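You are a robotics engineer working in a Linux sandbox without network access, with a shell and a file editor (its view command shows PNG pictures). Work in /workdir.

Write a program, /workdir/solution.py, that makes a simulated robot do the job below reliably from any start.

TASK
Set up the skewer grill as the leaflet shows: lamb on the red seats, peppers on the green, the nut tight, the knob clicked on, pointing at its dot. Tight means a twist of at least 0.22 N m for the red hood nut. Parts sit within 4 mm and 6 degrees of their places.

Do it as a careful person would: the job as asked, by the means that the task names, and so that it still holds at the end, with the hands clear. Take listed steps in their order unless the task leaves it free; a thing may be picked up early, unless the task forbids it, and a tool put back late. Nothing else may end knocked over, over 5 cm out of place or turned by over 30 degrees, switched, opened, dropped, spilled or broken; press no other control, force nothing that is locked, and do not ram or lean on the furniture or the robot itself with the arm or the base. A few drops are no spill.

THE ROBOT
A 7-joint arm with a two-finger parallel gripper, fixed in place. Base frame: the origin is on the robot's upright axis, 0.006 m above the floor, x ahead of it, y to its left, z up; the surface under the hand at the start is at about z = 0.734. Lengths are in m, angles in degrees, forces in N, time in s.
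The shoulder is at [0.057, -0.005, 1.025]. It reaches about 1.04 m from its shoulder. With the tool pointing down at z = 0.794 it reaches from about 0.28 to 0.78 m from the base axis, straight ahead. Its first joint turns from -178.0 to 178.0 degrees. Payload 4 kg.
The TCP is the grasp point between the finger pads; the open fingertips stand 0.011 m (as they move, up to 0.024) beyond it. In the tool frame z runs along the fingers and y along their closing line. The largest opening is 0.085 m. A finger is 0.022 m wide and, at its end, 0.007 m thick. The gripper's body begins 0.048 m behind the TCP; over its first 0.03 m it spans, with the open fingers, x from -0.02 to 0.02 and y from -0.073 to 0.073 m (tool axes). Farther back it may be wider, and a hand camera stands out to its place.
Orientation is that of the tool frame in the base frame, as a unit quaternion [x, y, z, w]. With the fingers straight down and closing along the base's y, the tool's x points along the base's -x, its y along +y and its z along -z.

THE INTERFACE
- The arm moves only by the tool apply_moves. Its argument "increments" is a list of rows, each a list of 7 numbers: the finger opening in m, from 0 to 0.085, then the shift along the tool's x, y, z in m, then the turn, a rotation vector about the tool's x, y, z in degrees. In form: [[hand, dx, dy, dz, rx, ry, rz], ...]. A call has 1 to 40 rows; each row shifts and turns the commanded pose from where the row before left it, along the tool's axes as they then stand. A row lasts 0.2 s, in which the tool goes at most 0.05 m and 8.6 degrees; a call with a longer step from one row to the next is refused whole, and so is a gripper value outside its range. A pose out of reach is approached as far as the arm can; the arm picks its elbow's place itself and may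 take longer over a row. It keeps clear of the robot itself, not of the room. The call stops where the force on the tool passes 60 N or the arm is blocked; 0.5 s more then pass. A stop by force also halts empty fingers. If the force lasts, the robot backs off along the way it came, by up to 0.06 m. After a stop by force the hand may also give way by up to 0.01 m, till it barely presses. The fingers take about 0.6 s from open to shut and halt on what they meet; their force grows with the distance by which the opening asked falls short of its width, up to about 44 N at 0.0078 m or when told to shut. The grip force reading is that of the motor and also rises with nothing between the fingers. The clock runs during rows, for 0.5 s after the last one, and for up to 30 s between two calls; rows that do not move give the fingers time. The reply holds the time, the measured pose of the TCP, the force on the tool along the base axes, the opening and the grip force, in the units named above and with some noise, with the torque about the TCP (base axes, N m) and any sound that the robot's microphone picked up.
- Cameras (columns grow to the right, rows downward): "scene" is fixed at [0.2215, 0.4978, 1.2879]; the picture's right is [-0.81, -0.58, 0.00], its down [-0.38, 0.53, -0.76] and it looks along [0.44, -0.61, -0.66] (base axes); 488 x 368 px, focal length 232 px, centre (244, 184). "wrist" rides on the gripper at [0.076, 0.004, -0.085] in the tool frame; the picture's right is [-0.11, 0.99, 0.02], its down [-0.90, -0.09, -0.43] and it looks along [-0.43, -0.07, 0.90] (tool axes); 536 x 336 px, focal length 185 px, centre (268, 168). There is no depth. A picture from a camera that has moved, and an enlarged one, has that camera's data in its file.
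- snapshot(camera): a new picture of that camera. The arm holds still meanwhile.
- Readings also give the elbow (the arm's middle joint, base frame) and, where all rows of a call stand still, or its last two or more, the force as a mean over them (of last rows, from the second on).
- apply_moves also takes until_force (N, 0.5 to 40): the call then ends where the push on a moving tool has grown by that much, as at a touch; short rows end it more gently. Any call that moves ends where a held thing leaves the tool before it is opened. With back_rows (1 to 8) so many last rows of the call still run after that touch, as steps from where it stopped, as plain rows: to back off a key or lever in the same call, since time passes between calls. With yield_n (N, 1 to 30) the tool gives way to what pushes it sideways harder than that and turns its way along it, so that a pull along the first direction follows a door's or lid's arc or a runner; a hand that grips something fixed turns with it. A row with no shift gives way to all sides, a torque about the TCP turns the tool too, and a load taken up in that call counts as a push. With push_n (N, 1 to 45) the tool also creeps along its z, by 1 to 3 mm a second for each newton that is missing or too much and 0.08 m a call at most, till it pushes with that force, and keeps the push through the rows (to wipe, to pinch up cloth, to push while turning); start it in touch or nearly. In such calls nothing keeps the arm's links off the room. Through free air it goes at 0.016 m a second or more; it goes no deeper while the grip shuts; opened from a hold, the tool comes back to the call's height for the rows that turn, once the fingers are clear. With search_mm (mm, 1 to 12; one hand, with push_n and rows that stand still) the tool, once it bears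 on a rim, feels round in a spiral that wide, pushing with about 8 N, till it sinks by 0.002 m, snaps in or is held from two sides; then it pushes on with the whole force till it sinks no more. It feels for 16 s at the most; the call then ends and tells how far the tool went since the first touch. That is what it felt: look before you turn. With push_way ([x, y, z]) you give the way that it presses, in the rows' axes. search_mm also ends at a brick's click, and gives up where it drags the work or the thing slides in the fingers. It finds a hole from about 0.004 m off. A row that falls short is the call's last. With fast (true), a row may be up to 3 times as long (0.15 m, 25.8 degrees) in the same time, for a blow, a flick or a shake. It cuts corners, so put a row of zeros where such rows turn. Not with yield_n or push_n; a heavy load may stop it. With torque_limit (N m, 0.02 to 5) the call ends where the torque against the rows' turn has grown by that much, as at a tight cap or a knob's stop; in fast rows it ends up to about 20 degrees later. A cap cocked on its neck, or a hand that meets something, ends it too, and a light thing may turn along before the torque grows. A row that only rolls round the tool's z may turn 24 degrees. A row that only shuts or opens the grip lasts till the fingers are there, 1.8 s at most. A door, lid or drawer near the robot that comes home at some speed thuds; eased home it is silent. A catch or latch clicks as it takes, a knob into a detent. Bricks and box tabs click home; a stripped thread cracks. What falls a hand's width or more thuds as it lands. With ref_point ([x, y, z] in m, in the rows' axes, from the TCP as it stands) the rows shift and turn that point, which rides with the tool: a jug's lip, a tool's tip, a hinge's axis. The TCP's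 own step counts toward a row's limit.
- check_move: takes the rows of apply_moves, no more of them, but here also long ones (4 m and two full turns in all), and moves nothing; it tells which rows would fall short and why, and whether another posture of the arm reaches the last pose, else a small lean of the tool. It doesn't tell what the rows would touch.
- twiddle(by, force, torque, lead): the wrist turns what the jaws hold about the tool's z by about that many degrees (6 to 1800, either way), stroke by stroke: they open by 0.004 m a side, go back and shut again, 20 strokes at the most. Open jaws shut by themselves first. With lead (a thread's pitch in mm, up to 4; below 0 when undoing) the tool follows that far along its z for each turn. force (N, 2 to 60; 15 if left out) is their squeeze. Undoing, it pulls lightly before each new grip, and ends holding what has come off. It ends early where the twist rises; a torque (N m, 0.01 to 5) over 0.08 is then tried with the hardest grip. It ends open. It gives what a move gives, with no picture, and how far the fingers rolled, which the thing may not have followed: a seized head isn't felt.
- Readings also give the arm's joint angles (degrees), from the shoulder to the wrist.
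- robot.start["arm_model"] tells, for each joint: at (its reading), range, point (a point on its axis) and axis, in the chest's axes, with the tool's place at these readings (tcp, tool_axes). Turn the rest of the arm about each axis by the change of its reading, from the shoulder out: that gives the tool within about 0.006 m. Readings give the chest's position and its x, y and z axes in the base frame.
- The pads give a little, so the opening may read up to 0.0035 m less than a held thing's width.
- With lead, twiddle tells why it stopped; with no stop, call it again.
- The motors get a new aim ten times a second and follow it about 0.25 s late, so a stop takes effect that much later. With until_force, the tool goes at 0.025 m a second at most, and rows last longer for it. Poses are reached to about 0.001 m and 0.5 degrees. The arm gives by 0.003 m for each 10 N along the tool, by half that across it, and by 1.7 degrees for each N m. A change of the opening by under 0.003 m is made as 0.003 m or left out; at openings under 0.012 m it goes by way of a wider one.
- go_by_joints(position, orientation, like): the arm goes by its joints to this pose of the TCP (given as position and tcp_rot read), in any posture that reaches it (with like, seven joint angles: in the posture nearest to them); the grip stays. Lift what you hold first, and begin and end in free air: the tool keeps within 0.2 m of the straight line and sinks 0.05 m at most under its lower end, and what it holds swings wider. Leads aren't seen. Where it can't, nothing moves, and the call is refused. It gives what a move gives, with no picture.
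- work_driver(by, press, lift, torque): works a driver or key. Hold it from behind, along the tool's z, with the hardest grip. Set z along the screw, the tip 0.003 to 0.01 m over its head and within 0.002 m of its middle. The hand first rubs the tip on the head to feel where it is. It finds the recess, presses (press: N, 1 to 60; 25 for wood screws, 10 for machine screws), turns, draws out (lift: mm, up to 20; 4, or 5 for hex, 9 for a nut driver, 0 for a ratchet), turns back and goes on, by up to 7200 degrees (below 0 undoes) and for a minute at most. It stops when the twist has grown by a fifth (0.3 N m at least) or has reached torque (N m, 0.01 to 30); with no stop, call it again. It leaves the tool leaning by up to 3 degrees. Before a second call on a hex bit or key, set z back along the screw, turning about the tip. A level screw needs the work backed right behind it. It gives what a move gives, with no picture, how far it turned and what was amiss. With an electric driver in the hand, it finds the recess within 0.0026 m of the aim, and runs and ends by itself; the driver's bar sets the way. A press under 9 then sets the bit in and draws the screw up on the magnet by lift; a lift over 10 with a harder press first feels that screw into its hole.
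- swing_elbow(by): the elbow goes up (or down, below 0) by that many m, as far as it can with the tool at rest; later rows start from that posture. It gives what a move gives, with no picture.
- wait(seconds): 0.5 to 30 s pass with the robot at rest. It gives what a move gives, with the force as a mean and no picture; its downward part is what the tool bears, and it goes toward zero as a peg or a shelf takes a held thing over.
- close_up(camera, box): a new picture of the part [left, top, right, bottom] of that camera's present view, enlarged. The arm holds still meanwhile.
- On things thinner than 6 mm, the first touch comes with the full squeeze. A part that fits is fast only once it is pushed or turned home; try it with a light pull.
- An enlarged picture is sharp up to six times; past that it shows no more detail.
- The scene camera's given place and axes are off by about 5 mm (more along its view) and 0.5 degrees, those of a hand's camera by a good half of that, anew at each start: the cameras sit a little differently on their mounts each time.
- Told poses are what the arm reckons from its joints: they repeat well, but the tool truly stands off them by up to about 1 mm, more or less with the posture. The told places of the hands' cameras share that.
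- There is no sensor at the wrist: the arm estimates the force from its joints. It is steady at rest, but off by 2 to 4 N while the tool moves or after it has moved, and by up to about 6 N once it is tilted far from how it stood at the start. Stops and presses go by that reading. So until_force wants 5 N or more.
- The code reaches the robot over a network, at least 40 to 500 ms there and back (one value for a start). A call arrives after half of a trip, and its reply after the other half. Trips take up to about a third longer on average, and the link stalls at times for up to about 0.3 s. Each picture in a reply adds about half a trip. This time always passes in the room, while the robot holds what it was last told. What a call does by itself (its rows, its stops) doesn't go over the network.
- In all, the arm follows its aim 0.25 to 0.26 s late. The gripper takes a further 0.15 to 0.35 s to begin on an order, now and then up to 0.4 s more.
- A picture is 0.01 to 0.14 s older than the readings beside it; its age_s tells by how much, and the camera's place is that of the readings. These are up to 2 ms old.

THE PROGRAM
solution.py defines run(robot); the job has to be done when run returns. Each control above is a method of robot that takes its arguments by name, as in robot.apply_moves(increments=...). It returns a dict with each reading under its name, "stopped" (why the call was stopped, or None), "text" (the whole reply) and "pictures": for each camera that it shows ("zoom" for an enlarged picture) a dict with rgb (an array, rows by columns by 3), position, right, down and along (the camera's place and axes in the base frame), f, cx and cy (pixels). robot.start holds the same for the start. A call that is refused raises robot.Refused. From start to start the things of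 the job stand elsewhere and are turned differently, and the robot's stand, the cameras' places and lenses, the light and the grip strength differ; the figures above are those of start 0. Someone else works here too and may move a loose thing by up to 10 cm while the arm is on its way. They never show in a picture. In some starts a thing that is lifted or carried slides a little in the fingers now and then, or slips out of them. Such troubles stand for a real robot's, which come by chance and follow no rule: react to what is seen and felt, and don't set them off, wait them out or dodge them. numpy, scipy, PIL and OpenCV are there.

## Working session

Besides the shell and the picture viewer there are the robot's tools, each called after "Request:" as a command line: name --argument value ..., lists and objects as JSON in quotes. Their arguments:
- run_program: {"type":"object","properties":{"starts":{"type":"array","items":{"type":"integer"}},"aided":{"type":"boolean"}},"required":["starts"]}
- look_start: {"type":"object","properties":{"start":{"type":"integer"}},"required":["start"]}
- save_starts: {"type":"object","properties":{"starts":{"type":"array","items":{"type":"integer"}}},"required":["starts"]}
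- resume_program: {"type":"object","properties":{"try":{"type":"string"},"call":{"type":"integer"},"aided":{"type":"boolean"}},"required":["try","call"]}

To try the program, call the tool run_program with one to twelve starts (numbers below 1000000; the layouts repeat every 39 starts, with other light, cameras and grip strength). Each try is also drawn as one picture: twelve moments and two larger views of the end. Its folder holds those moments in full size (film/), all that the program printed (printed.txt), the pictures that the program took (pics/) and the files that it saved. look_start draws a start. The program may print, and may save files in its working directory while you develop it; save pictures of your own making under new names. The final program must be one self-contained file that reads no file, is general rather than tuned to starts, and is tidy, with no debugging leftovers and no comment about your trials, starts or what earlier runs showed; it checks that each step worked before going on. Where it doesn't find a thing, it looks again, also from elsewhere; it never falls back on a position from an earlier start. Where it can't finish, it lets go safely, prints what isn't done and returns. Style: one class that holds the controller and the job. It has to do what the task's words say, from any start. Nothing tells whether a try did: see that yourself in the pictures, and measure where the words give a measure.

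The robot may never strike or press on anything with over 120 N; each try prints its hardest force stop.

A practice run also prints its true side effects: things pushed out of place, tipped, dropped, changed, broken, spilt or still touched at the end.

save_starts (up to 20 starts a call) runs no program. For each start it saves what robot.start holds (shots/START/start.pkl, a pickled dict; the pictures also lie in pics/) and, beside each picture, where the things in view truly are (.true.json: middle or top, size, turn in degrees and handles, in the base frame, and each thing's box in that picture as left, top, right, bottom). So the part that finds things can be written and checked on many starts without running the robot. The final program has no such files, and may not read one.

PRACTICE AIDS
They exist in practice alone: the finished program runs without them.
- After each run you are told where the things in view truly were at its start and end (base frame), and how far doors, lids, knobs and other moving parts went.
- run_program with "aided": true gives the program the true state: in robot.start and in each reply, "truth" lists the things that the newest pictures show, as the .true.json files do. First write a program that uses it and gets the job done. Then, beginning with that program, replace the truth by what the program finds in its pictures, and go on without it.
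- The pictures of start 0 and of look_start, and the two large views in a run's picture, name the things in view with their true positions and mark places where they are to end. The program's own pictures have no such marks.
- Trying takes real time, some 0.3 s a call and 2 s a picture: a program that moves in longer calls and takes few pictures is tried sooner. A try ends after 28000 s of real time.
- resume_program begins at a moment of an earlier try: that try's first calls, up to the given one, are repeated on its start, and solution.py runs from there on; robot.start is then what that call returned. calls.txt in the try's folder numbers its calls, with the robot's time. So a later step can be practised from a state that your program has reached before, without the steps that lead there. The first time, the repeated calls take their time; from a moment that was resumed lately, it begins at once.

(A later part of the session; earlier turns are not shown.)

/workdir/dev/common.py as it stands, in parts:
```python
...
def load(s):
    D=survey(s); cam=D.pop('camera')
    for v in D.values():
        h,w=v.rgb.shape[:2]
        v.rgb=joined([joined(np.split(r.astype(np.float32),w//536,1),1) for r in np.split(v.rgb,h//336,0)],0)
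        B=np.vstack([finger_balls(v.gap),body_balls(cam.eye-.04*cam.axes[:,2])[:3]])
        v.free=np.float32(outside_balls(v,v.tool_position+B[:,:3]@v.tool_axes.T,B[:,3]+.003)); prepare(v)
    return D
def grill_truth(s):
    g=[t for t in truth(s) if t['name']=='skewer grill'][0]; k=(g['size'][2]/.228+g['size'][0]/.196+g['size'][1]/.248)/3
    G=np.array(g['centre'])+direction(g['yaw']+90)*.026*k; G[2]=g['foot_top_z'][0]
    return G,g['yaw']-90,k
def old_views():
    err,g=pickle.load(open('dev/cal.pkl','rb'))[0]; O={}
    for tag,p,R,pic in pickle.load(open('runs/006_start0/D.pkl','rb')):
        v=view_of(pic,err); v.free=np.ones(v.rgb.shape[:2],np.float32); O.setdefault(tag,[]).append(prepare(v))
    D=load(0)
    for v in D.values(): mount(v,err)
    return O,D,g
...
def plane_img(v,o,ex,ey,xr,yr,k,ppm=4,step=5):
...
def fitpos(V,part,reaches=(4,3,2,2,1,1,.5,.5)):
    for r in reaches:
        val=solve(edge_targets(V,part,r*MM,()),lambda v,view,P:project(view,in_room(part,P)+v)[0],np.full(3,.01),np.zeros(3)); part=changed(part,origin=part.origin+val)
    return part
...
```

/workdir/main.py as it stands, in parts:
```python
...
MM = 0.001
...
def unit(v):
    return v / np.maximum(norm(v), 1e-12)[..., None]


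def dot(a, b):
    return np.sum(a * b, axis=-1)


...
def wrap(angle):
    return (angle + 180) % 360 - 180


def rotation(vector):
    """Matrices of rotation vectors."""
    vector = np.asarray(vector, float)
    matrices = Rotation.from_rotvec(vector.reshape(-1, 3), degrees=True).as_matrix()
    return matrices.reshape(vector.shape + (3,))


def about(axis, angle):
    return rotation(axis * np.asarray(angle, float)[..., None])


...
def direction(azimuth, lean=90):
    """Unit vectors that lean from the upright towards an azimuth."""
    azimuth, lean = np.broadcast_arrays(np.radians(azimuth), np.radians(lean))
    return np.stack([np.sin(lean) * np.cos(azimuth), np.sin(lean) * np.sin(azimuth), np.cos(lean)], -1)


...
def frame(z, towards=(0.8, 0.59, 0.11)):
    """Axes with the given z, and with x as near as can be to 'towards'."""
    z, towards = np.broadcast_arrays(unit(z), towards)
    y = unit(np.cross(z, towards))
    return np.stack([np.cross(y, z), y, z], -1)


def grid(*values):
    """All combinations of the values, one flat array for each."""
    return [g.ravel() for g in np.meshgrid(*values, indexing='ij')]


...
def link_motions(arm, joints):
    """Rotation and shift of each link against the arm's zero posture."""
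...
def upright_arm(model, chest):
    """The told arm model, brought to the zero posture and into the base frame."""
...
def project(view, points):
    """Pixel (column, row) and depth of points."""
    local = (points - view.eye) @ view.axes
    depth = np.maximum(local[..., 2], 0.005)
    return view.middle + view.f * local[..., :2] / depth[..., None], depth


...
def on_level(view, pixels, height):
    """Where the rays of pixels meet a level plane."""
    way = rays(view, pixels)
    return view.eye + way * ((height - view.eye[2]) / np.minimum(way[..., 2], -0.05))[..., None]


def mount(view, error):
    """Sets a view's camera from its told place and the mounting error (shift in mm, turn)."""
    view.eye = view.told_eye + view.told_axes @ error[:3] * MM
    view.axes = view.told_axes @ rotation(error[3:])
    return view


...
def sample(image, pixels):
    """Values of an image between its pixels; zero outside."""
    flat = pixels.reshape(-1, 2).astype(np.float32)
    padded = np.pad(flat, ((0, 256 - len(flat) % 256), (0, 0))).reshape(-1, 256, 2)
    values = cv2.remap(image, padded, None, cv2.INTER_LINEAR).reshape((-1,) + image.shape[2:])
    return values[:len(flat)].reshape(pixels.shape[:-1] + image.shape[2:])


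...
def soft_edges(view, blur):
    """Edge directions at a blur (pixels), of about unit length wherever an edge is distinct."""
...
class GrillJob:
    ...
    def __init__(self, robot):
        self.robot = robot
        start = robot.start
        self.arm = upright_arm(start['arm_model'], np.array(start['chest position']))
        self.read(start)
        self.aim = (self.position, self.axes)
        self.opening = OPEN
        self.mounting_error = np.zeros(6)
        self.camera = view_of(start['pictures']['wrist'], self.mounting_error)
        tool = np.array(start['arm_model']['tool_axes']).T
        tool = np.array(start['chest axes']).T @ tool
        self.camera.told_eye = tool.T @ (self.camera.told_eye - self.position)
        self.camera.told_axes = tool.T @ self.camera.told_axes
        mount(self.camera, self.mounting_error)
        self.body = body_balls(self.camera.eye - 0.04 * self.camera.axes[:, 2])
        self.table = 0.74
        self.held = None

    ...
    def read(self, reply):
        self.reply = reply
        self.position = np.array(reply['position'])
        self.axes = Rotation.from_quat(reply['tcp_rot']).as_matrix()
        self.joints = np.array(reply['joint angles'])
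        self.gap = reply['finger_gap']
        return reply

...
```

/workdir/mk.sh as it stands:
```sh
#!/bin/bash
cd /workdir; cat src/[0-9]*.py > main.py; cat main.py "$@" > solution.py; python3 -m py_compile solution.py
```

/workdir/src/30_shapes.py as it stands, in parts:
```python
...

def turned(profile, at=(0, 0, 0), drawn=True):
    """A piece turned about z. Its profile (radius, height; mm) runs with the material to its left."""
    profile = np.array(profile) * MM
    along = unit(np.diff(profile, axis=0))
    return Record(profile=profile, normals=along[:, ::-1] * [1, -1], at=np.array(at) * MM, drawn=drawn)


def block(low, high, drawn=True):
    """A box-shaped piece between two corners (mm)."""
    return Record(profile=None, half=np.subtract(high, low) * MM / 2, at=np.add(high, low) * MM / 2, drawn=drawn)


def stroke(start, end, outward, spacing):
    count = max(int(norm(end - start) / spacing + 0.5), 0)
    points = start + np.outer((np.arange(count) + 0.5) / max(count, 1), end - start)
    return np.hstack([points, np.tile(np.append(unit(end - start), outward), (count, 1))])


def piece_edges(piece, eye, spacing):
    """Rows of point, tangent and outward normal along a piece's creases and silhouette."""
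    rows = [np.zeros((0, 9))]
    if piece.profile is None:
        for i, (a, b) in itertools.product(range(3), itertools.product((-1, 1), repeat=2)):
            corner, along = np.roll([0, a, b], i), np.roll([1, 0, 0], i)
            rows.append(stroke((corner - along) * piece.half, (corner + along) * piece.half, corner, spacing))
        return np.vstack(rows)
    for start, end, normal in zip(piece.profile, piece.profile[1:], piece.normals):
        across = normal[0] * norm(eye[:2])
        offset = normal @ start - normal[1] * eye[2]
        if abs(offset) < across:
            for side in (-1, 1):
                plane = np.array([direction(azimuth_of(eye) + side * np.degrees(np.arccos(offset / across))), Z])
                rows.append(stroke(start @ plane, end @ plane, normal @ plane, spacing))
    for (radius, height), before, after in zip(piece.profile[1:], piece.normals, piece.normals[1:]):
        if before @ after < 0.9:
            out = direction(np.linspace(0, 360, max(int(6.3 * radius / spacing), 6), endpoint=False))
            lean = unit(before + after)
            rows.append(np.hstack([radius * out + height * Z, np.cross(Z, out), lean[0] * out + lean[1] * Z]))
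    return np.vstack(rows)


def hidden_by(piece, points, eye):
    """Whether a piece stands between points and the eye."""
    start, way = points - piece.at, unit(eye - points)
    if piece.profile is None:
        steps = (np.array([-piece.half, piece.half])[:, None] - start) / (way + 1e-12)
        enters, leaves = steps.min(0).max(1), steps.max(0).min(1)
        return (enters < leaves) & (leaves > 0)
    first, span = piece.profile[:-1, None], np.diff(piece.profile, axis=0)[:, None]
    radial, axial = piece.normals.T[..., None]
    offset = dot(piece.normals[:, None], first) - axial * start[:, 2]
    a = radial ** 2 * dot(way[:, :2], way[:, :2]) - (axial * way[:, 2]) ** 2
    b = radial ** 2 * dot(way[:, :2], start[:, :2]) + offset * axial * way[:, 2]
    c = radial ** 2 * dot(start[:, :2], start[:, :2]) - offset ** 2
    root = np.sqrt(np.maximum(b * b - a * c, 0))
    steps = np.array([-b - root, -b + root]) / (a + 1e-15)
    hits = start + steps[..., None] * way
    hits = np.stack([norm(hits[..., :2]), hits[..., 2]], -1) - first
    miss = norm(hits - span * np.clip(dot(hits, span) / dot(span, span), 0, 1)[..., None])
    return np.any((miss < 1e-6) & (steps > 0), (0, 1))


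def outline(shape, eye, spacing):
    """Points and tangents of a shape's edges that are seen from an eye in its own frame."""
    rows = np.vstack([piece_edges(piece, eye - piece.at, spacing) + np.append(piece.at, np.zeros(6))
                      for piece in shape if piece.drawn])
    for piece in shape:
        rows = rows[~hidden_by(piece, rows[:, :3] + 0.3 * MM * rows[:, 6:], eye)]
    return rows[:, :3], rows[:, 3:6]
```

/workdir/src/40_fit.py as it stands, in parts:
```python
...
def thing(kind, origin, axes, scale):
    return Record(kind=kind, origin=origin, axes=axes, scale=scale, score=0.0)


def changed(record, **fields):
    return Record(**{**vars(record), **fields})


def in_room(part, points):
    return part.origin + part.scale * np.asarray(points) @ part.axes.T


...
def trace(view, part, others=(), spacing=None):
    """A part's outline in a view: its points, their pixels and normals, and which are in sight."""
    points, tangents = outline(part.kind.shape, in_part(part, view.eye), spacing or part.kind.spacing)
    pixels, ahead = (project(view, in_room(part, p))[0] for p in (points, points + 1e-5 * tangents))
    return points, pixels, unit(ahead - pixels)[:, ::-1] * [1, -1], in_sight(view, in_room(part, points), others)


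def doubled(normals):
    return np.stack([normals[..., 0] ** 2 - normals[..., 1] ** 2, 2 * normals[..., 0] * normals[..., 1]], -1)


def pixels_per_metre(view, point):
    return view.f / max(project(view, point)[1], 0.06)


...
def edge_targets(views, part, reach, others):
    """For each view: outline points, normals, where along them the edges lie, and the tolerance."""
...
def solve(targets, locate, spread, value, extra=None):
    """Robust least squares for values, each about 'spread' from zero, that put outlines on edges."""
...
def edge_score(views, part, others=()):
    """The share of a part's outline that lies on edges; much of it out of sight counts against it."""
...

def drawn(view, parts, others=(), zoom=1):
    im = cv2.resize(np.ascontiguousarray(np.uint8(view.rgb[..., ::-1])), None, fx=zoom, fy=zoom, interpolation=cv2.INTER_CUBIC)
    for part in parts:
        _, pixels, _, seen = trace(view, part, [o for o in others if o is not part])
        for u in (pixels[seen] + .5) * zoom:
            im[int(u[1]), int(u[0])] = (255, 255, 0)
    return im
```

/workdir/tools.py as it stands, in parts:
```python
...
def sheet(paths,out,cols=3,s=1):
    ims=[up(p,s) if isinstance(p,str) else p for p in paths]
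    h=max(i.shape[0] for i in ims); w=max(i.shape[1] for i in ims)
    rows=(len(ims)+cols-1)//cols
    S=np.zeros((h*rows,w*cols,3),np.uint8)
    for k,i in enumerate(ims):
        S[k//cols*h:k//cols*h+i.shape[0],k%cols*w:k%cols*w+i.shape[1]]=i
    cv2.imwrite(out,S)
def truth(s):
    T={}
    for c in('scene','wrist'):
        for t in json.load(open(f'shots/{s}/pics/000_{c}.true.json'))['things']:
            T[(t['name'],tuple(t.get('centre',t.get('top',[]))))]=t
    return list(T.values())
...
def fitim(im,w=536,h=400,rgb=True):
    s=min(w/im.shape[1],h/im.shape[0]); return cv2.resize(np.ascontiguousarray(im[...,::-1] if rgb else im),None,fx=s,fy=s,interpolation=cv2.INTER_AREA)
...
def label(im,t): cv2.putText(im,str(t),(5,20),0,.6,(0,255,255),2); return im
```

View /workdir/v/a.png

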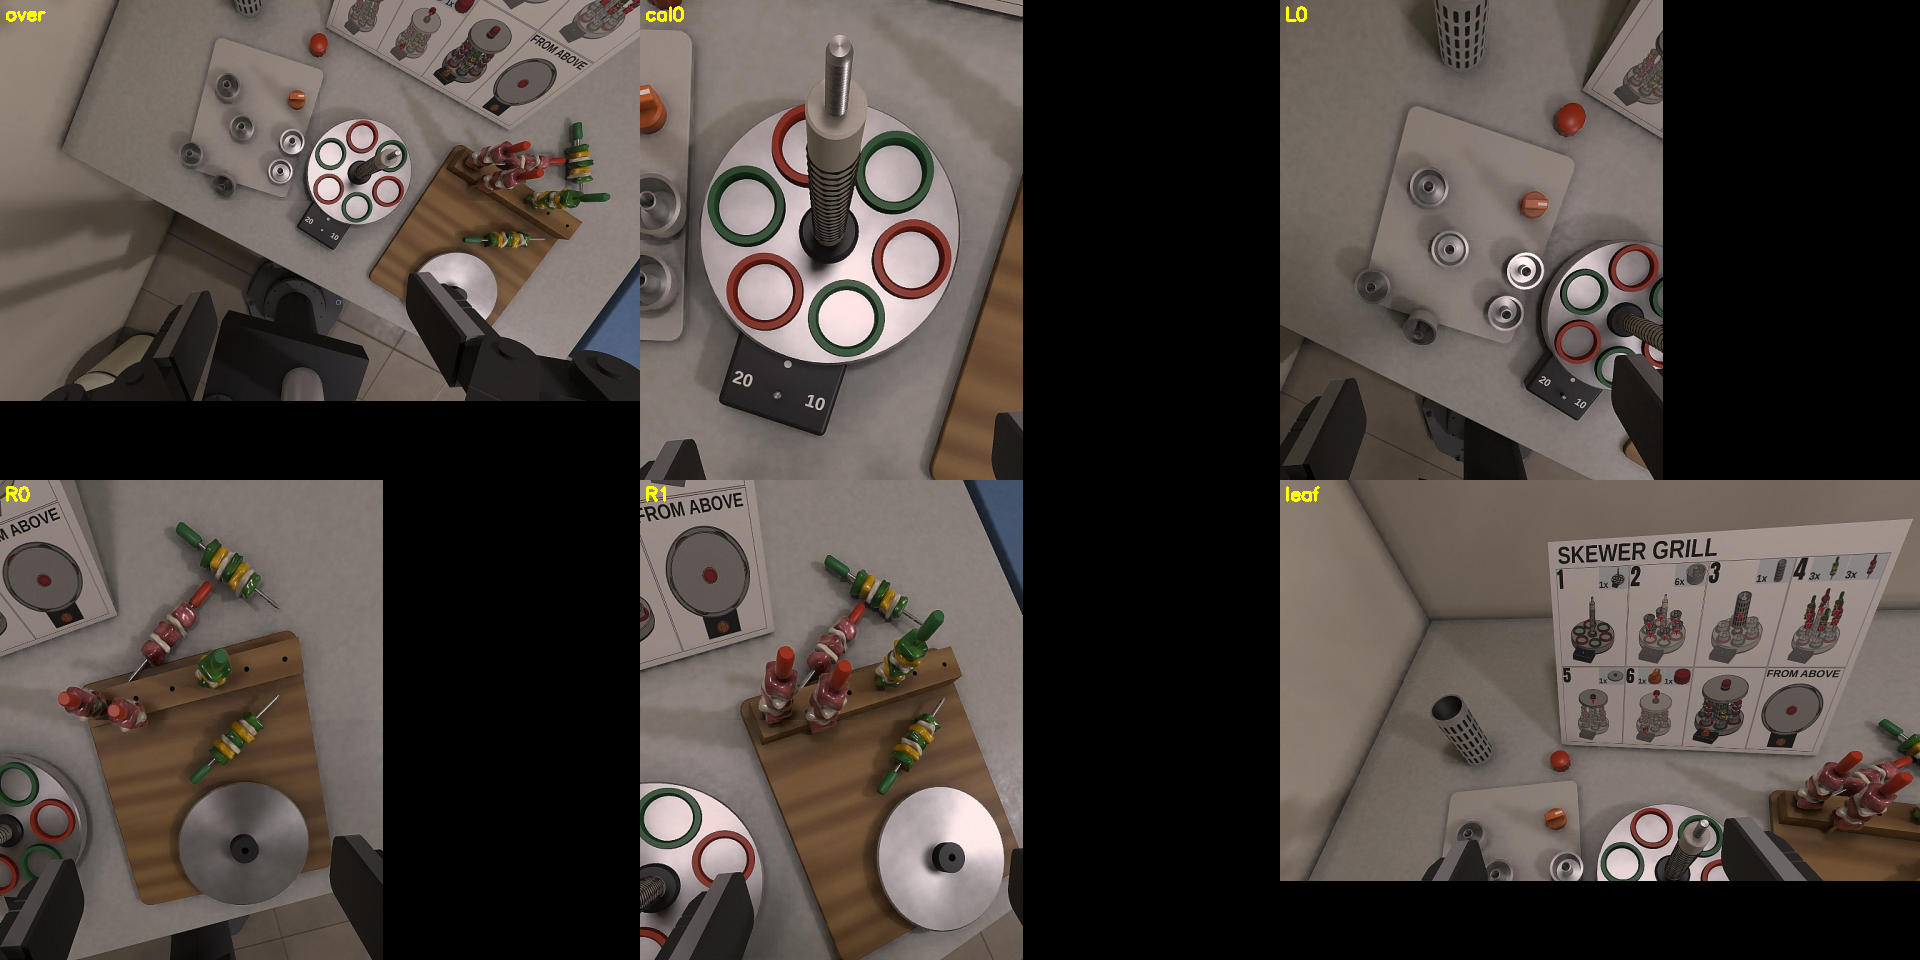

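View /workdir/start0/pics/000_scene.png

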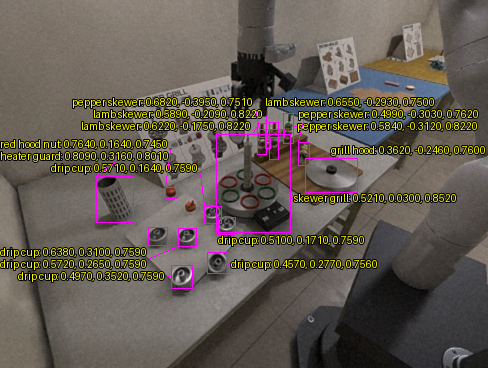

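```bash
cd /workdir && python3 - <<'E'
import re
s=open('src/30_shapes.py').read()
s=s.replace('''def turned(profile, at=(0, 0, 0), drawn=True):
    """A piece turned about z. Its profile (radius, height; mm) runs with the material to its left."""''','''def turned(profile, at=(0, 0, 0), drawn='creases'):
    """A piece turned about z. Its profile (radius, height; mm) runs with the material to its left.

    'drawn' tells which edges pictures show: all 'creases', the 'contour' alone, or None.
    """''')
s=s.replace("def block(low, high, drawn=True):","def block(low, high, drawn='creases'):")
s=s.replace('''def hidden_by(piece, points, eye):
    """Whether a piece stands between points and the eye."""
    start, way = points - piece.at, unit(eye - points)
    if piece.profile is None:
        steps = (np.array([-piece.half, piece.half])[:, None] - start) / (way + 1e-12)
        enters, leaves = steps.min(0).max(1), steps.max(0).min(1)
        return (enters < leaves) & (leaves > 0)
''','''def hidden_by(piece, points, eye, behind=0.0):
    """Whether a piece stands between the eye and points, or at most 'behind' them."""
    start, way = points - piece.at, unit(eye - points)
    steps = (piece.bounds[:, None] - start) / (way + 1e-12)
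    enters, leaves = steps.min(0).max(1), steps.max(0).min(1)
    hidden = (enters < leaves) & (leaves > -behind)
    if piece.profile is None or not hidden.any():
        return hidden
    start, way = start[hidden], way[hidden]
''')
s=s.replace('''    return np.any((miss < 1e-6) & (steps > 0), (0, 1))
''','''    hidden[hidden] = np.any((miss < 1e-6) & (steps > -behind), (0, 1))
    return hidden
''')
s=s.replace('''    return Record(profile=profile, normals=along[:, ::-1] * [1, -1], at=np.array(at) * MM, drawn=drawn)''','''    radius, low, high = profile[:, 0].max(), profile[:, 1].min(), profile[:, 1].max()
    return Record(profile=profile, normals=along[:, ::-1] * [1, -1], at=np.array(at) * MM, drawn=drawn,
                  bounds=np.array([(-radius, -radius, low), (radius, radius, high)]))''')
s=s.replace('''    return Record(profile=None, half=np.subtract(high, low) * MM / 2, at=np.add(high, low) * MM / 2, drawn=drawn)''','''    half = np.subtract(high, low) * MM / 2
    return Record(profile=None, at=np.add(high, low) * MM / 2, drawn=drawn, bounds=np.array([-half, half]))''')
s=s.replace("rows.append(stroke((corner - along) * piece.half, (corner + along) * piece.half, corner, spacing))","rows.append(stroke(*np.array([corner - along, corner + along]) * piece.bounds[1], corner, spacing))")
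s=s[:s.index('def outline')]+'''def outline(shape, eye, spacing):
    """Points and tangents of a shape's edges that are seen from an eye in its own frame."""
    def lifted(edges):
        return edges[:, :3] + 0.2 * MM * edges[:, 6:]

    rows = []
    for piece in shape:
        if piece.drawn:
            edges = piece_edges(piece, eye - piece.at, spacing) + np.append(piece.at, np.zeros(6))
            rows.append(edges[~hidden_by(piece, lifted(edges), eye, 1.0)] if piece.drawn == 'contour' else edges)
    rows = np.vstack(rows)
    for piece in shape:
        rows = rows[~hidden_by(piece, lifted(rows), eye)]
    return rows[:, :3], rows[:, 3:6]

'''
open('src/30_shapes.py','w').write(s)
s=open('src/40_fit.py').read()
d=s[s.index('def drawn'):]
open('src/40_fit.py','w').write(s[:s.index('def drawn')].rstrip('\n')+'\n\n')
open('dev/draw.py','w').write('\n'+d)
c=open('dev/common.py').read()
c+="exec(open('/workdir/dev/draw.py').read())\nSS=[0,2,3,6,8,11,20,21,24,25,28,35,37,38]\n"
open('dev/common.py','w').write(c)
E
cat > dev/m_grill.py <<'E'
from common import *
RING=[(22,40),(29,40),(29,46.2),(28.2,47),(23,47),(20.8,44.8),(20.8,40),(22,40)]
K=Record(spacing=.003,shape=[turned(RING,64*direction(a),'contour') for a in range(30,360,60)]+[turned([(0,41),(22,41),(22,50),(14,50),(14,200),(5,200),(5,228),(0,228)],drawn=None)])
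out={}
for s in SS:
    D=load(s); G,yaw,k=grill_truth(s); V=[D['cal%d'%i] for i in range(4)]
    if s==8: continue
    val=np.zeros(11); spread=np.array([3,3,3,.3,.3,.3, 10,10,10,5, .05])
    def part(v): return thing(K,G+v[6:9]*MM,about(Z,yaw+v[9]),k+v[10])
    def locate(v,view,P): return project(mount(changed(view),v[:6]),in_room(part(v),P))[0]
    t0=time.time()
    for reach in (14,6,3,2,1,1,.6,.6):
        for v in V: mount(v,val[:6])
        p0=part(val)
        if reach>5:
            T=[]
            for v in V:
                P,u,n,seen=trace(v,p0); P,u,n=P[seen],u[seen],n[seen]; ppm=pixels_per_metre(v,p0.origin)*MM
                sh=np.column_stack(grid(*[np.linspace(-reach,reach,21)]*2))*ppm
                sc=dot(sample(soft_edges(v,reach/10*ppm),u+sh[:,None]),doubled(n)).mean(1)
                T.append(Record(view=v,points=P,normals=n,weights=np.ones(len(P)),span=reach*ppm,places=dot(u+sh[sc.argmax()],n)))
        else: T=edge_targets(V,p0,reach*MM,())
        val=solve(T,locate,spread,val)
    for v in D.values(): mount(v,val[:6])
    print(s,'%.3f'%k,val,np.array([edge_score([v],part(val)) for v in V+[D['over']]]).round(2),'%.1f'%(time.time()-t0))
    out[s]=(val[:6],part(val))
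pickle.dump(out,open('dev/cal.pkl','wb'))
E
./mk.sh dev/survey.py; python3 dev/m_grill.py
```

```text
0 1.036 [-3.368  2.188 -0.318  0.088  0.417  0.169 -0.16   0.199 -1.011 -0.145  0.008] [0.78 0.79 0.77 0.77 0.88] 0.7
2 0.951 [ 2.951 -4.424 -6.682  0.044 -0.713  0.633 -1.145  0.65  -0.789 -1.319  0.002] [0.49 0.75 0.74 0.76 0.49] 0.6
3 1.037 [-2.685  1.607 -0.773  0.513 -0.101 -0.032 -0.125 -0.624 -0.487  0.033 -0.016] [0.57 0.59 0.65 0.59 0.68] 0.6
6 1.031 [-1.944 -0.414  0.946  0.042  0.394 -0.41  -0.302 -0.163  0.558 -0.127  0.001] [0.66 0.72 0.67 0.68 0.67] 0.7
11 0.952 [ 1.624  2.574  2.225  0.179  0.125 -0.013 -0.131  0.187 -0.776 -0.32   0.01 ] [0.73 0.76 0.76 0.75 0.73] 0.6
20 0.948 [ 1.026  4.668 -9.081 -0.141 -0.398  0.065  0.584 -0.566 -2.133  0.318  0.02 ] [0.68 0.75 0.74 0.68 0.78] 0.6
21 0.948 [-1.65   4.033 -8.637  0.347  0.375 -0.187 -0.375 -0.23  -0.834  0.497  0.019] [0.7  0.76 0.75 0.68 0.76] 0.6
24 1.030 [ 2.646 -1.647  6.427  0.156 -0.045 -0.042  0.558  0.319  0.736 -0.092 -0.025] [0.58 0.71 0.64 0.73 0.47] 0.6
25 0.939 [ 0.467  1.95  -8.673  0.244 -0.198  0.308 -0.149 -0.304 -0.44  -0.194  0.013] [0.67 0.75 0.74 0.67 0.38] 0.7
28 0.948 [ 1.268  0.34   3.969  0.329  0.331 -0.291 -0.064 -0.743 -0.518  0.589 -0.009] [0.59 0.63 0.63 0.62 0.64] 0.5
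35 1.045 [ 1.737 -2.403 -3.374 -0.088  0.147 -0.182 -0.666  1.313 -0.366  0.546  0.009] [0.64 0.7  0.69 0.66 0.74] 0.6
37 1.064 [-2.137  1.405  2.872  0.357 -0.235  0.304  0.163 -1.45   0.47  -0.324 -0.016] [0.62 0.63 0.63 0.65 0.6 ] 0.6
38 0.985 [-1.876  2.76  -9.295  0.022  0.075  0.055  0.165 -0.57  -1.262 -0.111  0.019] [0.68 0.7  0.7  0.66 0.72] 0.6
```

```bash
cd /workdir && sed -i "s/V=\[D\['cal%d'%i\] for i in range(4)\]/V=[v for v in D.values() if trace(v,thing(K,G,about(Z,yaw),k))[3].mean()>.3]/; s/for v in V+\[D\['over'\]\]/for v in V/" dev/m_grill.py && python3 dev/m_grill.py
```

```text
0 1.036 [-3.724  1.2    1.739  0.011  0.525  0.1   -0.15   0.197 -0.383 -0.039  0.001] [0.88 0.77 0.79 0.76 0.79 0.83 0.83 0.78 0.82 0.78 0.8 ] 1.5
2 0.951 [-1.483 -2.23  -6.361  0.31   0.079 -0.042 -1.75   0.612  0.985 -0.341 -0.006] [0.88 0.59 0.75 0.42 0.8  0.81 0.66 0.78 0.63 0.36 0.71] 1.4
3 1.037 [-2.505  2.815 -3.607  0.526 -0.246  0.385 -0.166 -0.667 -0.754 -0.395 -0.007] [0.72 0.56 0.59 0.66 0.6  0.64 0.64 0.61 0.66 0.56 0.66] 1.4
6 1.031 [-1.27  -0.384  1.05   0.062  0.222 -0.254 -0.298 -0.195  0.536 -0.359  0.   ] [0.81 0.67 0.72 0.68 0.68 0.79 0.76 0.66] 1.1
11 0.952 [ 1.89   0.351  5.677 -0.019  0.072  0.126 -0.108  0.175 -0.648 -0.452 -0.001] [0.87 0.75 0.77 0.76 0.79 0.81 0.77 0.76 0.77] 1.2
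20 0.948 [ 1.509  1.885 -2.799 -0.347 -0.458  0.044  0.511 -0.618 -1.156  0.29   0.001] [0.88 0.69 0.75 0.74 0.71 0.78 0.76 0.77] 1.0
21 0.948 [-1.549  1.311 -1.425  0.154  0.31  -0.084 -0.348 -0.269  0.613  0.367 -0.002] [0.85 0.7  0.76 0.76 0.71 0.81 0.78 0.76 0.79 0.72 0.76] 1.4
24 1.030 [ 3.749 -2.507 -1.794 -0.268 -0.144 -0.291  0.618  0.718 -2.255  0.177  0.003] [0.82 0.31 0.73 0.66 0.66 0.76 0.74 0.57 0.71 0.74 0.67 0.32] 1.6
25 0.939 [ 0.033 -1.989 -3.364 -0.033 -0.007 -0.101 -0.063 -0.241  0.517  0.251 -0.003] [0.79 0.67 0.74 0.72 0.7  0.76] 0.9
28 0.948 [ 1.802  0.117  2.87   0.237  0.103  0.212 -0.127 -0.819  0.096  0.03  -0.007] [0.68 0.59 0.62 0.64 0.62 0.64 0.65 0.58 0.67 0.58 0.59] 1.5
35 1.045 [ 1.007 -2.51  -0.74   0.008  0.187  0.004 -0.765  1.29   0.453  0.389 -0.001] [0.77 0.66 0.71 0.69 0.67 0.73 0.66 0.72 0.74] 1.3
37 1.064 [-3.116  0.916 -0.832  0.135 -0.001  0.     0.34  -1.305 -0.274 -0.093 -0.005] [0.76 0.62 0.63 0.6  0.65 0.65 0.61 0.71 0.61 0.71 0.69] 1.5
38 0.985 [-0.224  0.212 -2.062 -0.12  -0.173 -0.031  0.067 -0.696  0.578 -0.155 -0.002] [0.8  0.66 0.69 0.68 0.67 0.78 0.77 0.68 0.72 0.65] 1.3
```

```bash
cd /workdir && cat > dev/m4.py <<'E'
from common import *
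C=pickle.load(open('dev/cal.pkl','rb'))
for s in (2,24,0):
    D=load(s); err,g=C[s]; print(s)
    log={l.split()[2]:l[l.rindex('['):].strip() for l in open(sorted(glob.glob(f'runs/*_start{s}/log.txt'))[-1]) if '[' in l}
    for key,v in D.items():
        mount(v,err)
        if trace(v,g)[3].mean()<.3: continue
        p=fitpos([v],g,(6,4,3,2,1,1,.6)); print(key,((p.origin-g.origin)*1e3@v.axes).round(1),round(edge_score([v],p),2),log[key])
E
python3 dev/m4.py
```

```text
2
over [ 0.  -0.   0.8] 0.88 [13.2 -5.5 -2.2 85.2 -0.8 82.6  6. ]
cal0 [0.4 0.7 0.8] 0.77 [  7.1  -9.3  -2.  134.2   6.4  27.7  -7.1]
cal1 [-0.2 -0.1 -0.3] 0.8 [24.1 31.2 -1.4 72.1 20.5 86.6 61.1]
cal2 [-1.4  0.8 -2.1] 0.78 [-15.6  25.3   0.2  82.  -21.9  79.1 -63.9]
cal3 [ 0.1  0.1 -0.2] 0.8 [ -8.   -1.3  -8.6  99.   -3.5  64.7 158.2]
L0 [-0.2  0.2 -2. ] 0.84 [32.1 14.2 -2.  75.   0.4 78.   2.6]
L2 [ 0.9 -0.2  1.2] 0.77 [ -8.7   3.7   0.6 110.3 -40.4  62.5  60.7]
R0 [ 0.1 -0.1 -1.6] 0.82 [-26.1   6.9   2.   84.1  -1.9  76.3   4.2]
R1 [-0.4  0.3  2.5] 0.79 [ 21.4   5.4  -3.4 107.4  38.4  71.7 -66.6]
R2 [-0.6 -2.2 -0.7] 0.81 [-72.2   9.7   3.1 101.6 -37.   75.5  62.2]
leaf [-0.   0.6  2.4] 0.74 [  28.5  -11.7   -1.3  125.6 -124.4  -28.8  106.2]
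24
over [ 0.5 -1.1  4. ] 0.83 [15.6 -5.3 -0.2 84.8 -0.4 82.5  5.4]
cal0 [ 1.6 -1.9  0.7] 0.69 [ -1.   -3.4   2.6 133.2 -18.6  24.   25.6]
cal1 [ 0.   0.2 -0.4] 0.73 [23.8 35.  -1.3 69.  20.7 85.9 61.4]
cal2 [-0.1  0.3 -0.9] 0.67 [-14.8  28.8   0.9  79.8 -22.4  77.7 -63.4]
cal3 [0.2 0.2 1.3] 0.71 [ -6.1   1.3  -7.8  99.8  -2.7  61.  157.1]
L0 [ 0.6  0.  -0.2] 0.77 [29.6 19.8 -0.1 70.   1.1 77.4 -8.5]
L1 [1.6 0.3 3.5] 0.79 [ 65.6  11.2  -3.1 104.3  41.5  61.6 -64.3]
L2 [0.4 0.4 3.8] 0.73 [  -9.3   13.1    3.3  101.9  138.6  -63.7 -115.8]
R0 [ 0.2  0.8 -1.9] 0.76 [-18.4  27.1  -0.5  58.9  -1.2  80.9   9. ]
R1 [-1.1  0.2  3.1] 0.74 [ 18.8  14.6   1.9  98.7  38.9  58.  -46.8]
R2 [-0.2 -0.7  1.8] 0.76 [-53.   18.4  -0.4  94.9 -40.3  62.2  61.3]
leaf [3.5 2.9 2.6] 0.72 [  27.8  -11.8   -1.5  125.2 -125.3  -28.4  107.6]
0
over [ 0.1 -0.2  1.4] 0.89 [15.7 -5.2 -1.1 84.6 -0.3 82.5  4.4]
cal0 [-0.2 -0.1  1.1] 0.79 [  8.   -2.3   4.8 126.1   1.1  33.4   2.7]
cal1 [ 0.  -0.   0.2] 0.79 [21.9 31.6 -1.2 74.5 21.1 83.2 62.3]
cal2 [ 0.   0.  -0.1] 0.77 [-17.3  29.2   1.5  78.5 -22.1  79.6 -60.8]
cal3 [-0.  -0.   0.1] 0.79 [ -8.3   0.2  -4.  100.4  -4.9  62.3 164.2]
L0 [-0.1 -0.1 -0.6] 0.83 [26.7 21.1  0.4 67.6  1.7 78.5 -4.9]
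L1 [ 0.2 -0.1  0.4] 0.83 [ 64.2  19.    1.1  91.4  37.3  69.3 -53.8]
L2 [1.5 0.  3. ] 0.8 [-12.7  14.6   1.   96.9 -38.4  65.6  47.1]
R0 [0. 0. 0.] 0.82 [-27.2  17.    2.4  73.6  -1.4  76.4   5.7]
R1 [ 0.  -0.2 -0.7] 0.77 [ 12.   11.   -1.4 103.4  40.   64.2 -58.8]
leaf [0.3 0.8 1.6] 0.81 [  32.9  -11.3    1.2  124.7 -123.1  -30.8  104.7]
```

```bash
cd /workdir && cat > dev/m5.py <<'E'
from common import *
C=pickle.load(open('dev/cal.pkl','rb'))
for s in (2,24,0,3,37):
    D=load(s); err,g=C[s]; st=start(s); arm=upright_arm(st['arm_model'],np.array(st['chest position']))
    log={l.split()[2]:np.array(l[l.rindex('[')+1:].strip()[:-1].split(),float) for l in open(sorted(glob.glob(f'runs/*_start{s}/log.txt'))[-1]) if '[' in l}
    T=[]
    for key,v in D.items():
        mount(v,err); v.joints=log[key]; v.key=key
        if trace(v,g)[3].mean()<.3: continue
        p=fitpos([v],g,(6,4,3,2,1,1,.6)); T+=edge_targets([v],p,1*MM,())
        M=link_motions(arm,v.joints); v.ax=np.array([r@a for (r,t),a in zip(M,arm.axis)]); v.pt=np.array([r@a+t for (r,t),a in zip(M,arm.point)])
    def part(v): return thing(g.kind,g.origin+v[6:9]*MM,about(Z,v[9])@g.axes,g.scale+v[10])
    def mv(view,v):
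        w=mount(changed(view),v[:6]); d=view.ax*v[11:18,None]
        w.axes=rotation(d.sum(0))@w.axes; w.eye=w.eye+np.radians(np.cross(d,w.eye-view.pt).sum(0)); return w
    def locate(v,view,P):
        w=mv(view,v); u=(project(w,in_room(part(v),P))[0]-w.middle)/w.f
        return w.middle+w.f*u*(1+v[18]+v[19]*dot(u,u))[:,None]
    for name,sp in (('none',[1e-6]*9),('joints',[.1]*7+[1e-6]*2),('lens',[1e-6]*7+[.01,.02]),('both',[.1]*7+[.01,.02])):
        val=np.r_[err,np.zeros(14)]; spread=np.array([3,3,3,.3,.3,.3, 10,10,10,5, .05]+sp)
        for i in range(4): val=solve(T,locate,spread,val)
        print(s,name,val[:6],val[11:],'k %.3f'%(part(val).scale-grill_truth(s)[2]),np.array([np.median(np.abs(dot(locate(val,t.view,t.points),t.normals)-t.places)) for t in T]).round(2))
E
python3 dev/m5.py
```

```text
2 none [-1.828 -2.322 -6.417  0.282  0.114 -0.054] [ 0. -0.  0. -0.  0. -0.  0.  0. -0.] k -0.005 [0.33 0.78 0.55 1.93 0.59 0.4  0.69 0.53 0.48 1.52 0.63]
2 joints [ 0.053 -3.407 -5.29   0.204 -0.141  0.004] [ 0.001 -0.034  0.116 -0.018  0.118 -0.094  0.008 -0.    -0.   ] k -0.002 [0.29 0.56 0.42 0.45 0.63 0.38 0.51 0.38 0.44 0.29 0.61]
2 lens [ -1.74   -2.074 -11.042   0.327   0.106  -0.057] [-0.    -0.     0.    -0.     0.    -0.     0.     0.012  0.001] k -0.004 [0.29 0.73 0.64 1.75 0.6  0.42 0.66 0.43 0.41 1.4  0.71]
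2 both [-0.118 -3.562 -2.958  0.189 -0.113  0.   ] [-0.    -0.031  0.096 -0.038  0.122 -0.09   0.004 -0.005 -0.008] k -0.003 [0.32 0.55 0.42 0.45 0.63 0.39 0.53 0.41 0.51 0.26 0.62]
24 none [ 3.664 -2.127 -1.779 -0.219 -0.135 -0.291] [-0.  0.  0.  0.  0.  0.  0. -0.  0.] k 0.002 [0.49 2.8  0.68 0.65 0.83 0.56 0.51 0.91 0.47 0.6  0.53 2.95]
24 joints [ 2.548  1.065 -1.558  0.162 -0.057 -0.178] [-0.007  0.385  0.028 -0.186  0.079  0.129 -0.005 -0.     0.   ] k -0.002 [0.46 0.82 0.75 0.63 0.72 0.44 0.46 0.55 0.4  0.57 0.39 0.69]
24 lens [ 3.699 -2.419  1.986 -0.283 -0.147 -0.286] [-0.     0.     0.    -0.     0.     0.     0.    -0.01  -0.005] k -0.000 [0.44 2.39 0.71 0.61 0.8  0.55 0.53 0.95 0.47 0.57 0.52 3.01]
24 both [ 2.515  0.626 -0.12   0.103 -0.053 -0.162] [-0.01   0.387  0.035 -0.204  0.084  0.129 -0.002 -0.005  0.001] k -0.003 [0.45 0.81 0.71 0.6  0.74 0.5  0.46 0.58 0.42 0.61 0.38 0.63]
0 none [-3.666  1.21   1.749  0.011  0.518  0.098] [ 0. -0. -0. -0. -0. -0.  0. -0. -0.] k 0.001 [0.29 0.59 0.45 0.55 0.49 0.36 0.31 0.39 0.3  0.44 0.39]
0 joints [-3.571  1.369  1.73   0.036  0.507  0.103] [-0.001  0.034 -0.086 -0.027 -0.005  0.009  0.015 -0.     0.   ] k 0.001 [0.3  0.56 0.4  0.59 0.5  0.33 0.31 0.38 0.3  0.41 0.42]
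0 lens [-3.66   1.197  1.939  0.009  0.517  0.098] [-0.    -0.    -0.    -0.    -0.    -0.     0.    -0.    -0.001] k 0.001 [0.3  0.59 0.46 0.54 0.49 0.36 0.31 0.39 0.3  0.44 0.39]
0 both [-3.565  1.344  1.95   0.032  0.507  0.102] [-0.001  0.037 -0.087 -0.03  -0.005  0.009  0.015 -0.001 -0.   ] k 0.001 [0.3  0.56 0.4  0.59 0.5  0.34 0.31 0.38 0.3  0.4  0.42]
3 none [-2.578  2.745 -3.611  0.517 -0.237  0.39 ] [ 0. -0. -0. -0. -0. -0. -0. -0.  0.] k -0.007 [0.7  1.09 0.96 1.01 1.02 0.8  0.76 0.87 0.55 0.81 0.57]
3 joints [-2.519  3.828 -3.692  0.655 -0.247  0.371] [-0.002  0.158 -0.096 -0.165  0.016  0.071 -0.028 -0.     0.   ] k -0.006 [0.68 1.1  0.95 0.97 1.02 0.75 0.69 0.89 0.52 0.84 0.6 ]
3 lens [-2.274  2.4   -4.17   0.465 -0.279  0.364] [ 0.    -0.    -0.    -0.    -0.    -0.    -0.    -0.002  0.013] k -0.008 [0.66 1.1  0.89 0.97 1.03 0.81 0.78 0.9  0.54 0.84 0.6 ]
3 both [-2.336  2.705 -3.756  0.507 -0.264  0.332] [-0.003  0.117 -0.058 -0.076 -0.003  0.007 -0.023 -0.002  0.011] k -0.008 [0.68 1.09 0.9  0.96 1.05 0.79 0.75 0.87 0.53 0.81 0.6 ]
37 none [-3.032  0.966 -0.833  0.141 -0.012  0.   ] [ 0.  0. -0.  0. -0. -0.  0. -0.  0.] k -0.005 [0.53 0.97 0.82 0.8  0.89 0.71 0.7  0.56 0.8  0.44 0.69]
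37 joints [-3.049  0.731 -0.443  0.109  0.002  0.023] [-0.003  0.125 -0.042 -0.066 -0.026 -0.02   0.01  -0.     0.   ] k -0.006 [0.54 0.93 0.78 0.78 0.87 0.74 0.7  0.53 0.77 0.43 0.71]
37 lens [-3.335  1.006 -0.308  0.153  0.034  0.022] [ 0.    -0.    -0.    -0.    -0.    -0.    -0.    -0.004  0.01 ] k -0.005 [0.51 0.99 0.73 0.68 0.87 0.72 0.66 0.56 0.89 0.43 0.7 ]
37 both [-3.214  0.706  0.29   0.103  0.023  0.034] [-0.002  0.106 -0.035 -0.072 -0.02  -0.014  0.008 -0.005  0.009] k -0.006 [0.54 0.95 0.73 0.68 0.88 0.72 0.67 0.57 0.85 0.44 0.7 ]
```

```bash
cd /workdir
cat > dev/v2.py <<'E'
from common import *
im=np.full((700,1500,3),255,np.uint8)
col={'drip cup':(120,120,120),'heater guard':(0,0,0),'red hood nut':(0,0,255),'lamb skewer':(180,100,255),'pepper skewer':(0,160,0),'grill hood':(255,0,0),'skewer grill':(0,200,255)}
for s in range(39):
    G,yaw,k=grill_truth(s)
    for t in truth(s):
        if t['name'] not in col: print(t['name']); continue
        p=np.array(t['centre']); 
        cv2.circle(im,(int(430-p[1]*500),int(600-p[0]*500)),2,col[t['name']],-1)
        p=p-G; cv2.circle(im,(int(1120-p[1]*500),int(350-p[0]*500)),2,col[t['name']],-1)
for i in range(-10,11):
    for j in range(-7,8):
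        cv2.drawMarker(im,(1120-j*50,350-i*50),(200,200,200) if i or j else (0,0,0),0,5)
        cv2.drawMarker(im,(430-(j+1)*50,600-i*50),(200,200,200) if i or j+1 else (0,0,0),0,5)
cv2.imwrite('v/a.png',im)
sheet([label(fitim(np.uint8(load(s)['over'].rgb),480,300),s) for s in SS[1:13]],'v/b.png',4)
print([round(wrap(grill_truth(s)[1]-180)) for s in range(39)])
E
python3 dev/v2.py
```

```text
[-17, 0, -16, 2, -29, 26, 3, -11, 4, 17, 37, 23, 21, 9, 16, -14, -8, 25, 12, -9, -146, 33, 4, 28, 9, 8, 5, -28, 4, 18, -9, -17, -13, 0, 15, -11, 0, -21, 2]
```

View /workdir/v/a.png

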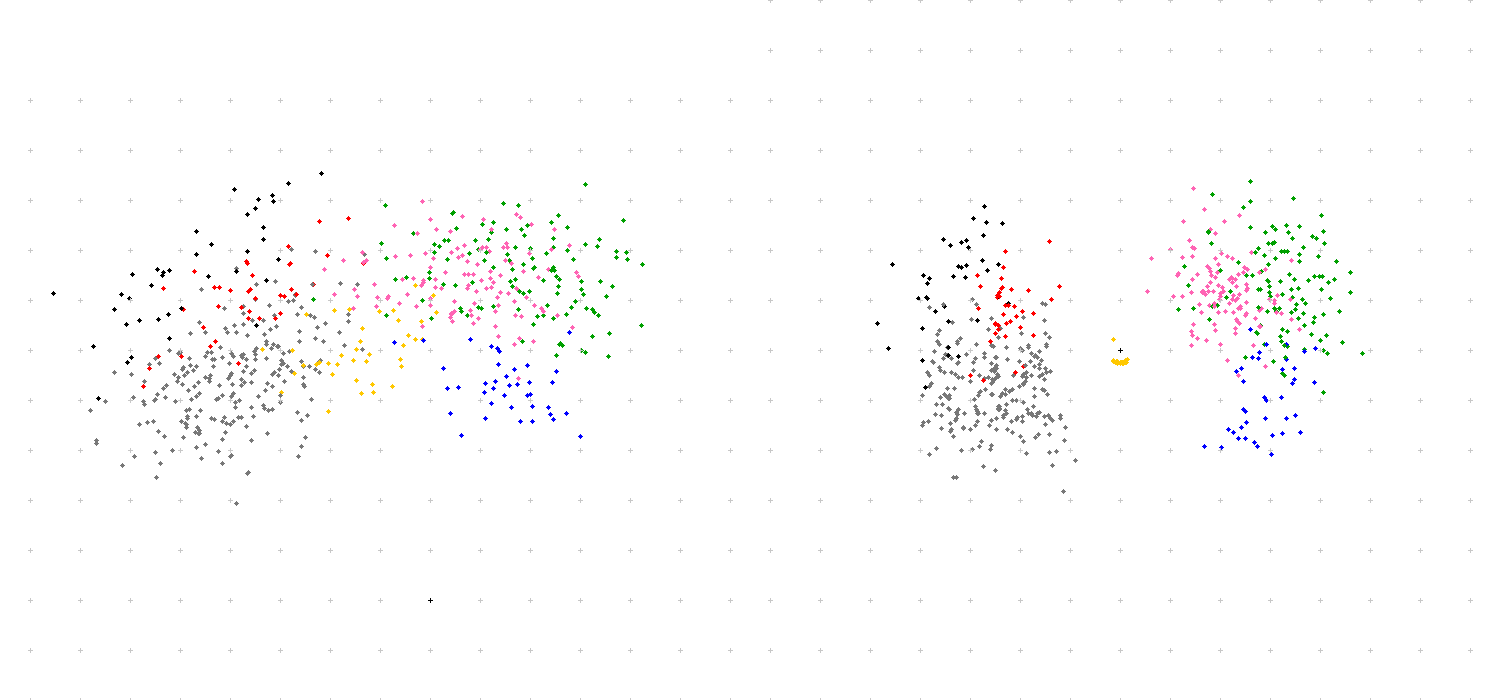

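View /workdir/v/b.png

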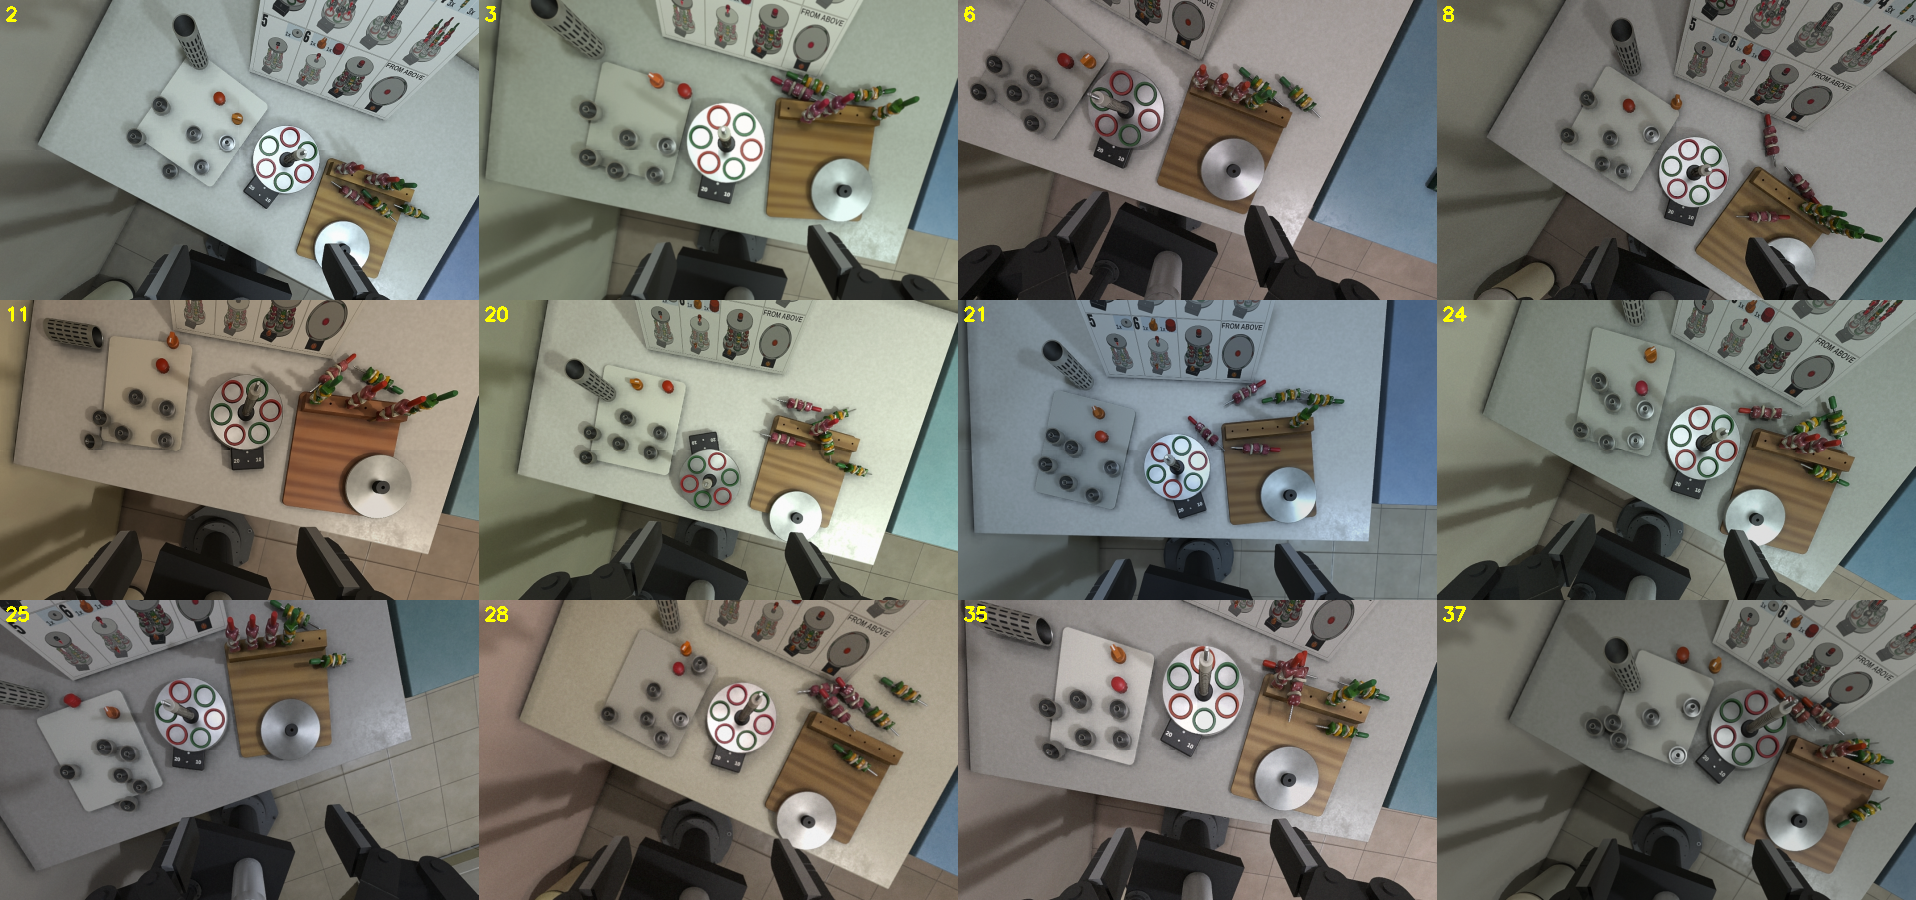

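```bash
cd /workdir && cat > dev/v3.py <<'E'
from common import *
C=pickle.load(open('dev/cal.pkl','rb'))
px={2:(237,118),3:(657-480,80),6:(1088-960,61),8:(1676-1440,101),11:(173,41),20:(636-480,84),21:(1098-960,113),24:(1650-1440,54),25:(112,113),28:(686-480,48),35:(1118-960,54),37:(1715-1440,64)}
ims=[];KP={}
for s,u in px.items():
    D=load(s); G,yaw,k=grill_truth(s)
    if s in C:
        for v in D.values(): mount(v,C[s][0])
    p=on_level(D['over'],np.array(u)*1072/479,G[2]+.022); KP[s]=p
    for key in ('L0','L1','L2'):
        v=D.get(key,D['over']); A=frame(p-v.eye,v.axes[:,0])
        ims.append(label(plane_img(v,p,A[:,0],-A[:,1],(-35,35),(-35,35),1,3,100),s))
sheet(ims,'v/a.png',9); pickle.dump(KP,open('dev/knobs.pkl','wb'))
E
python3 dev/v3.py
```

```text
(no output)
```

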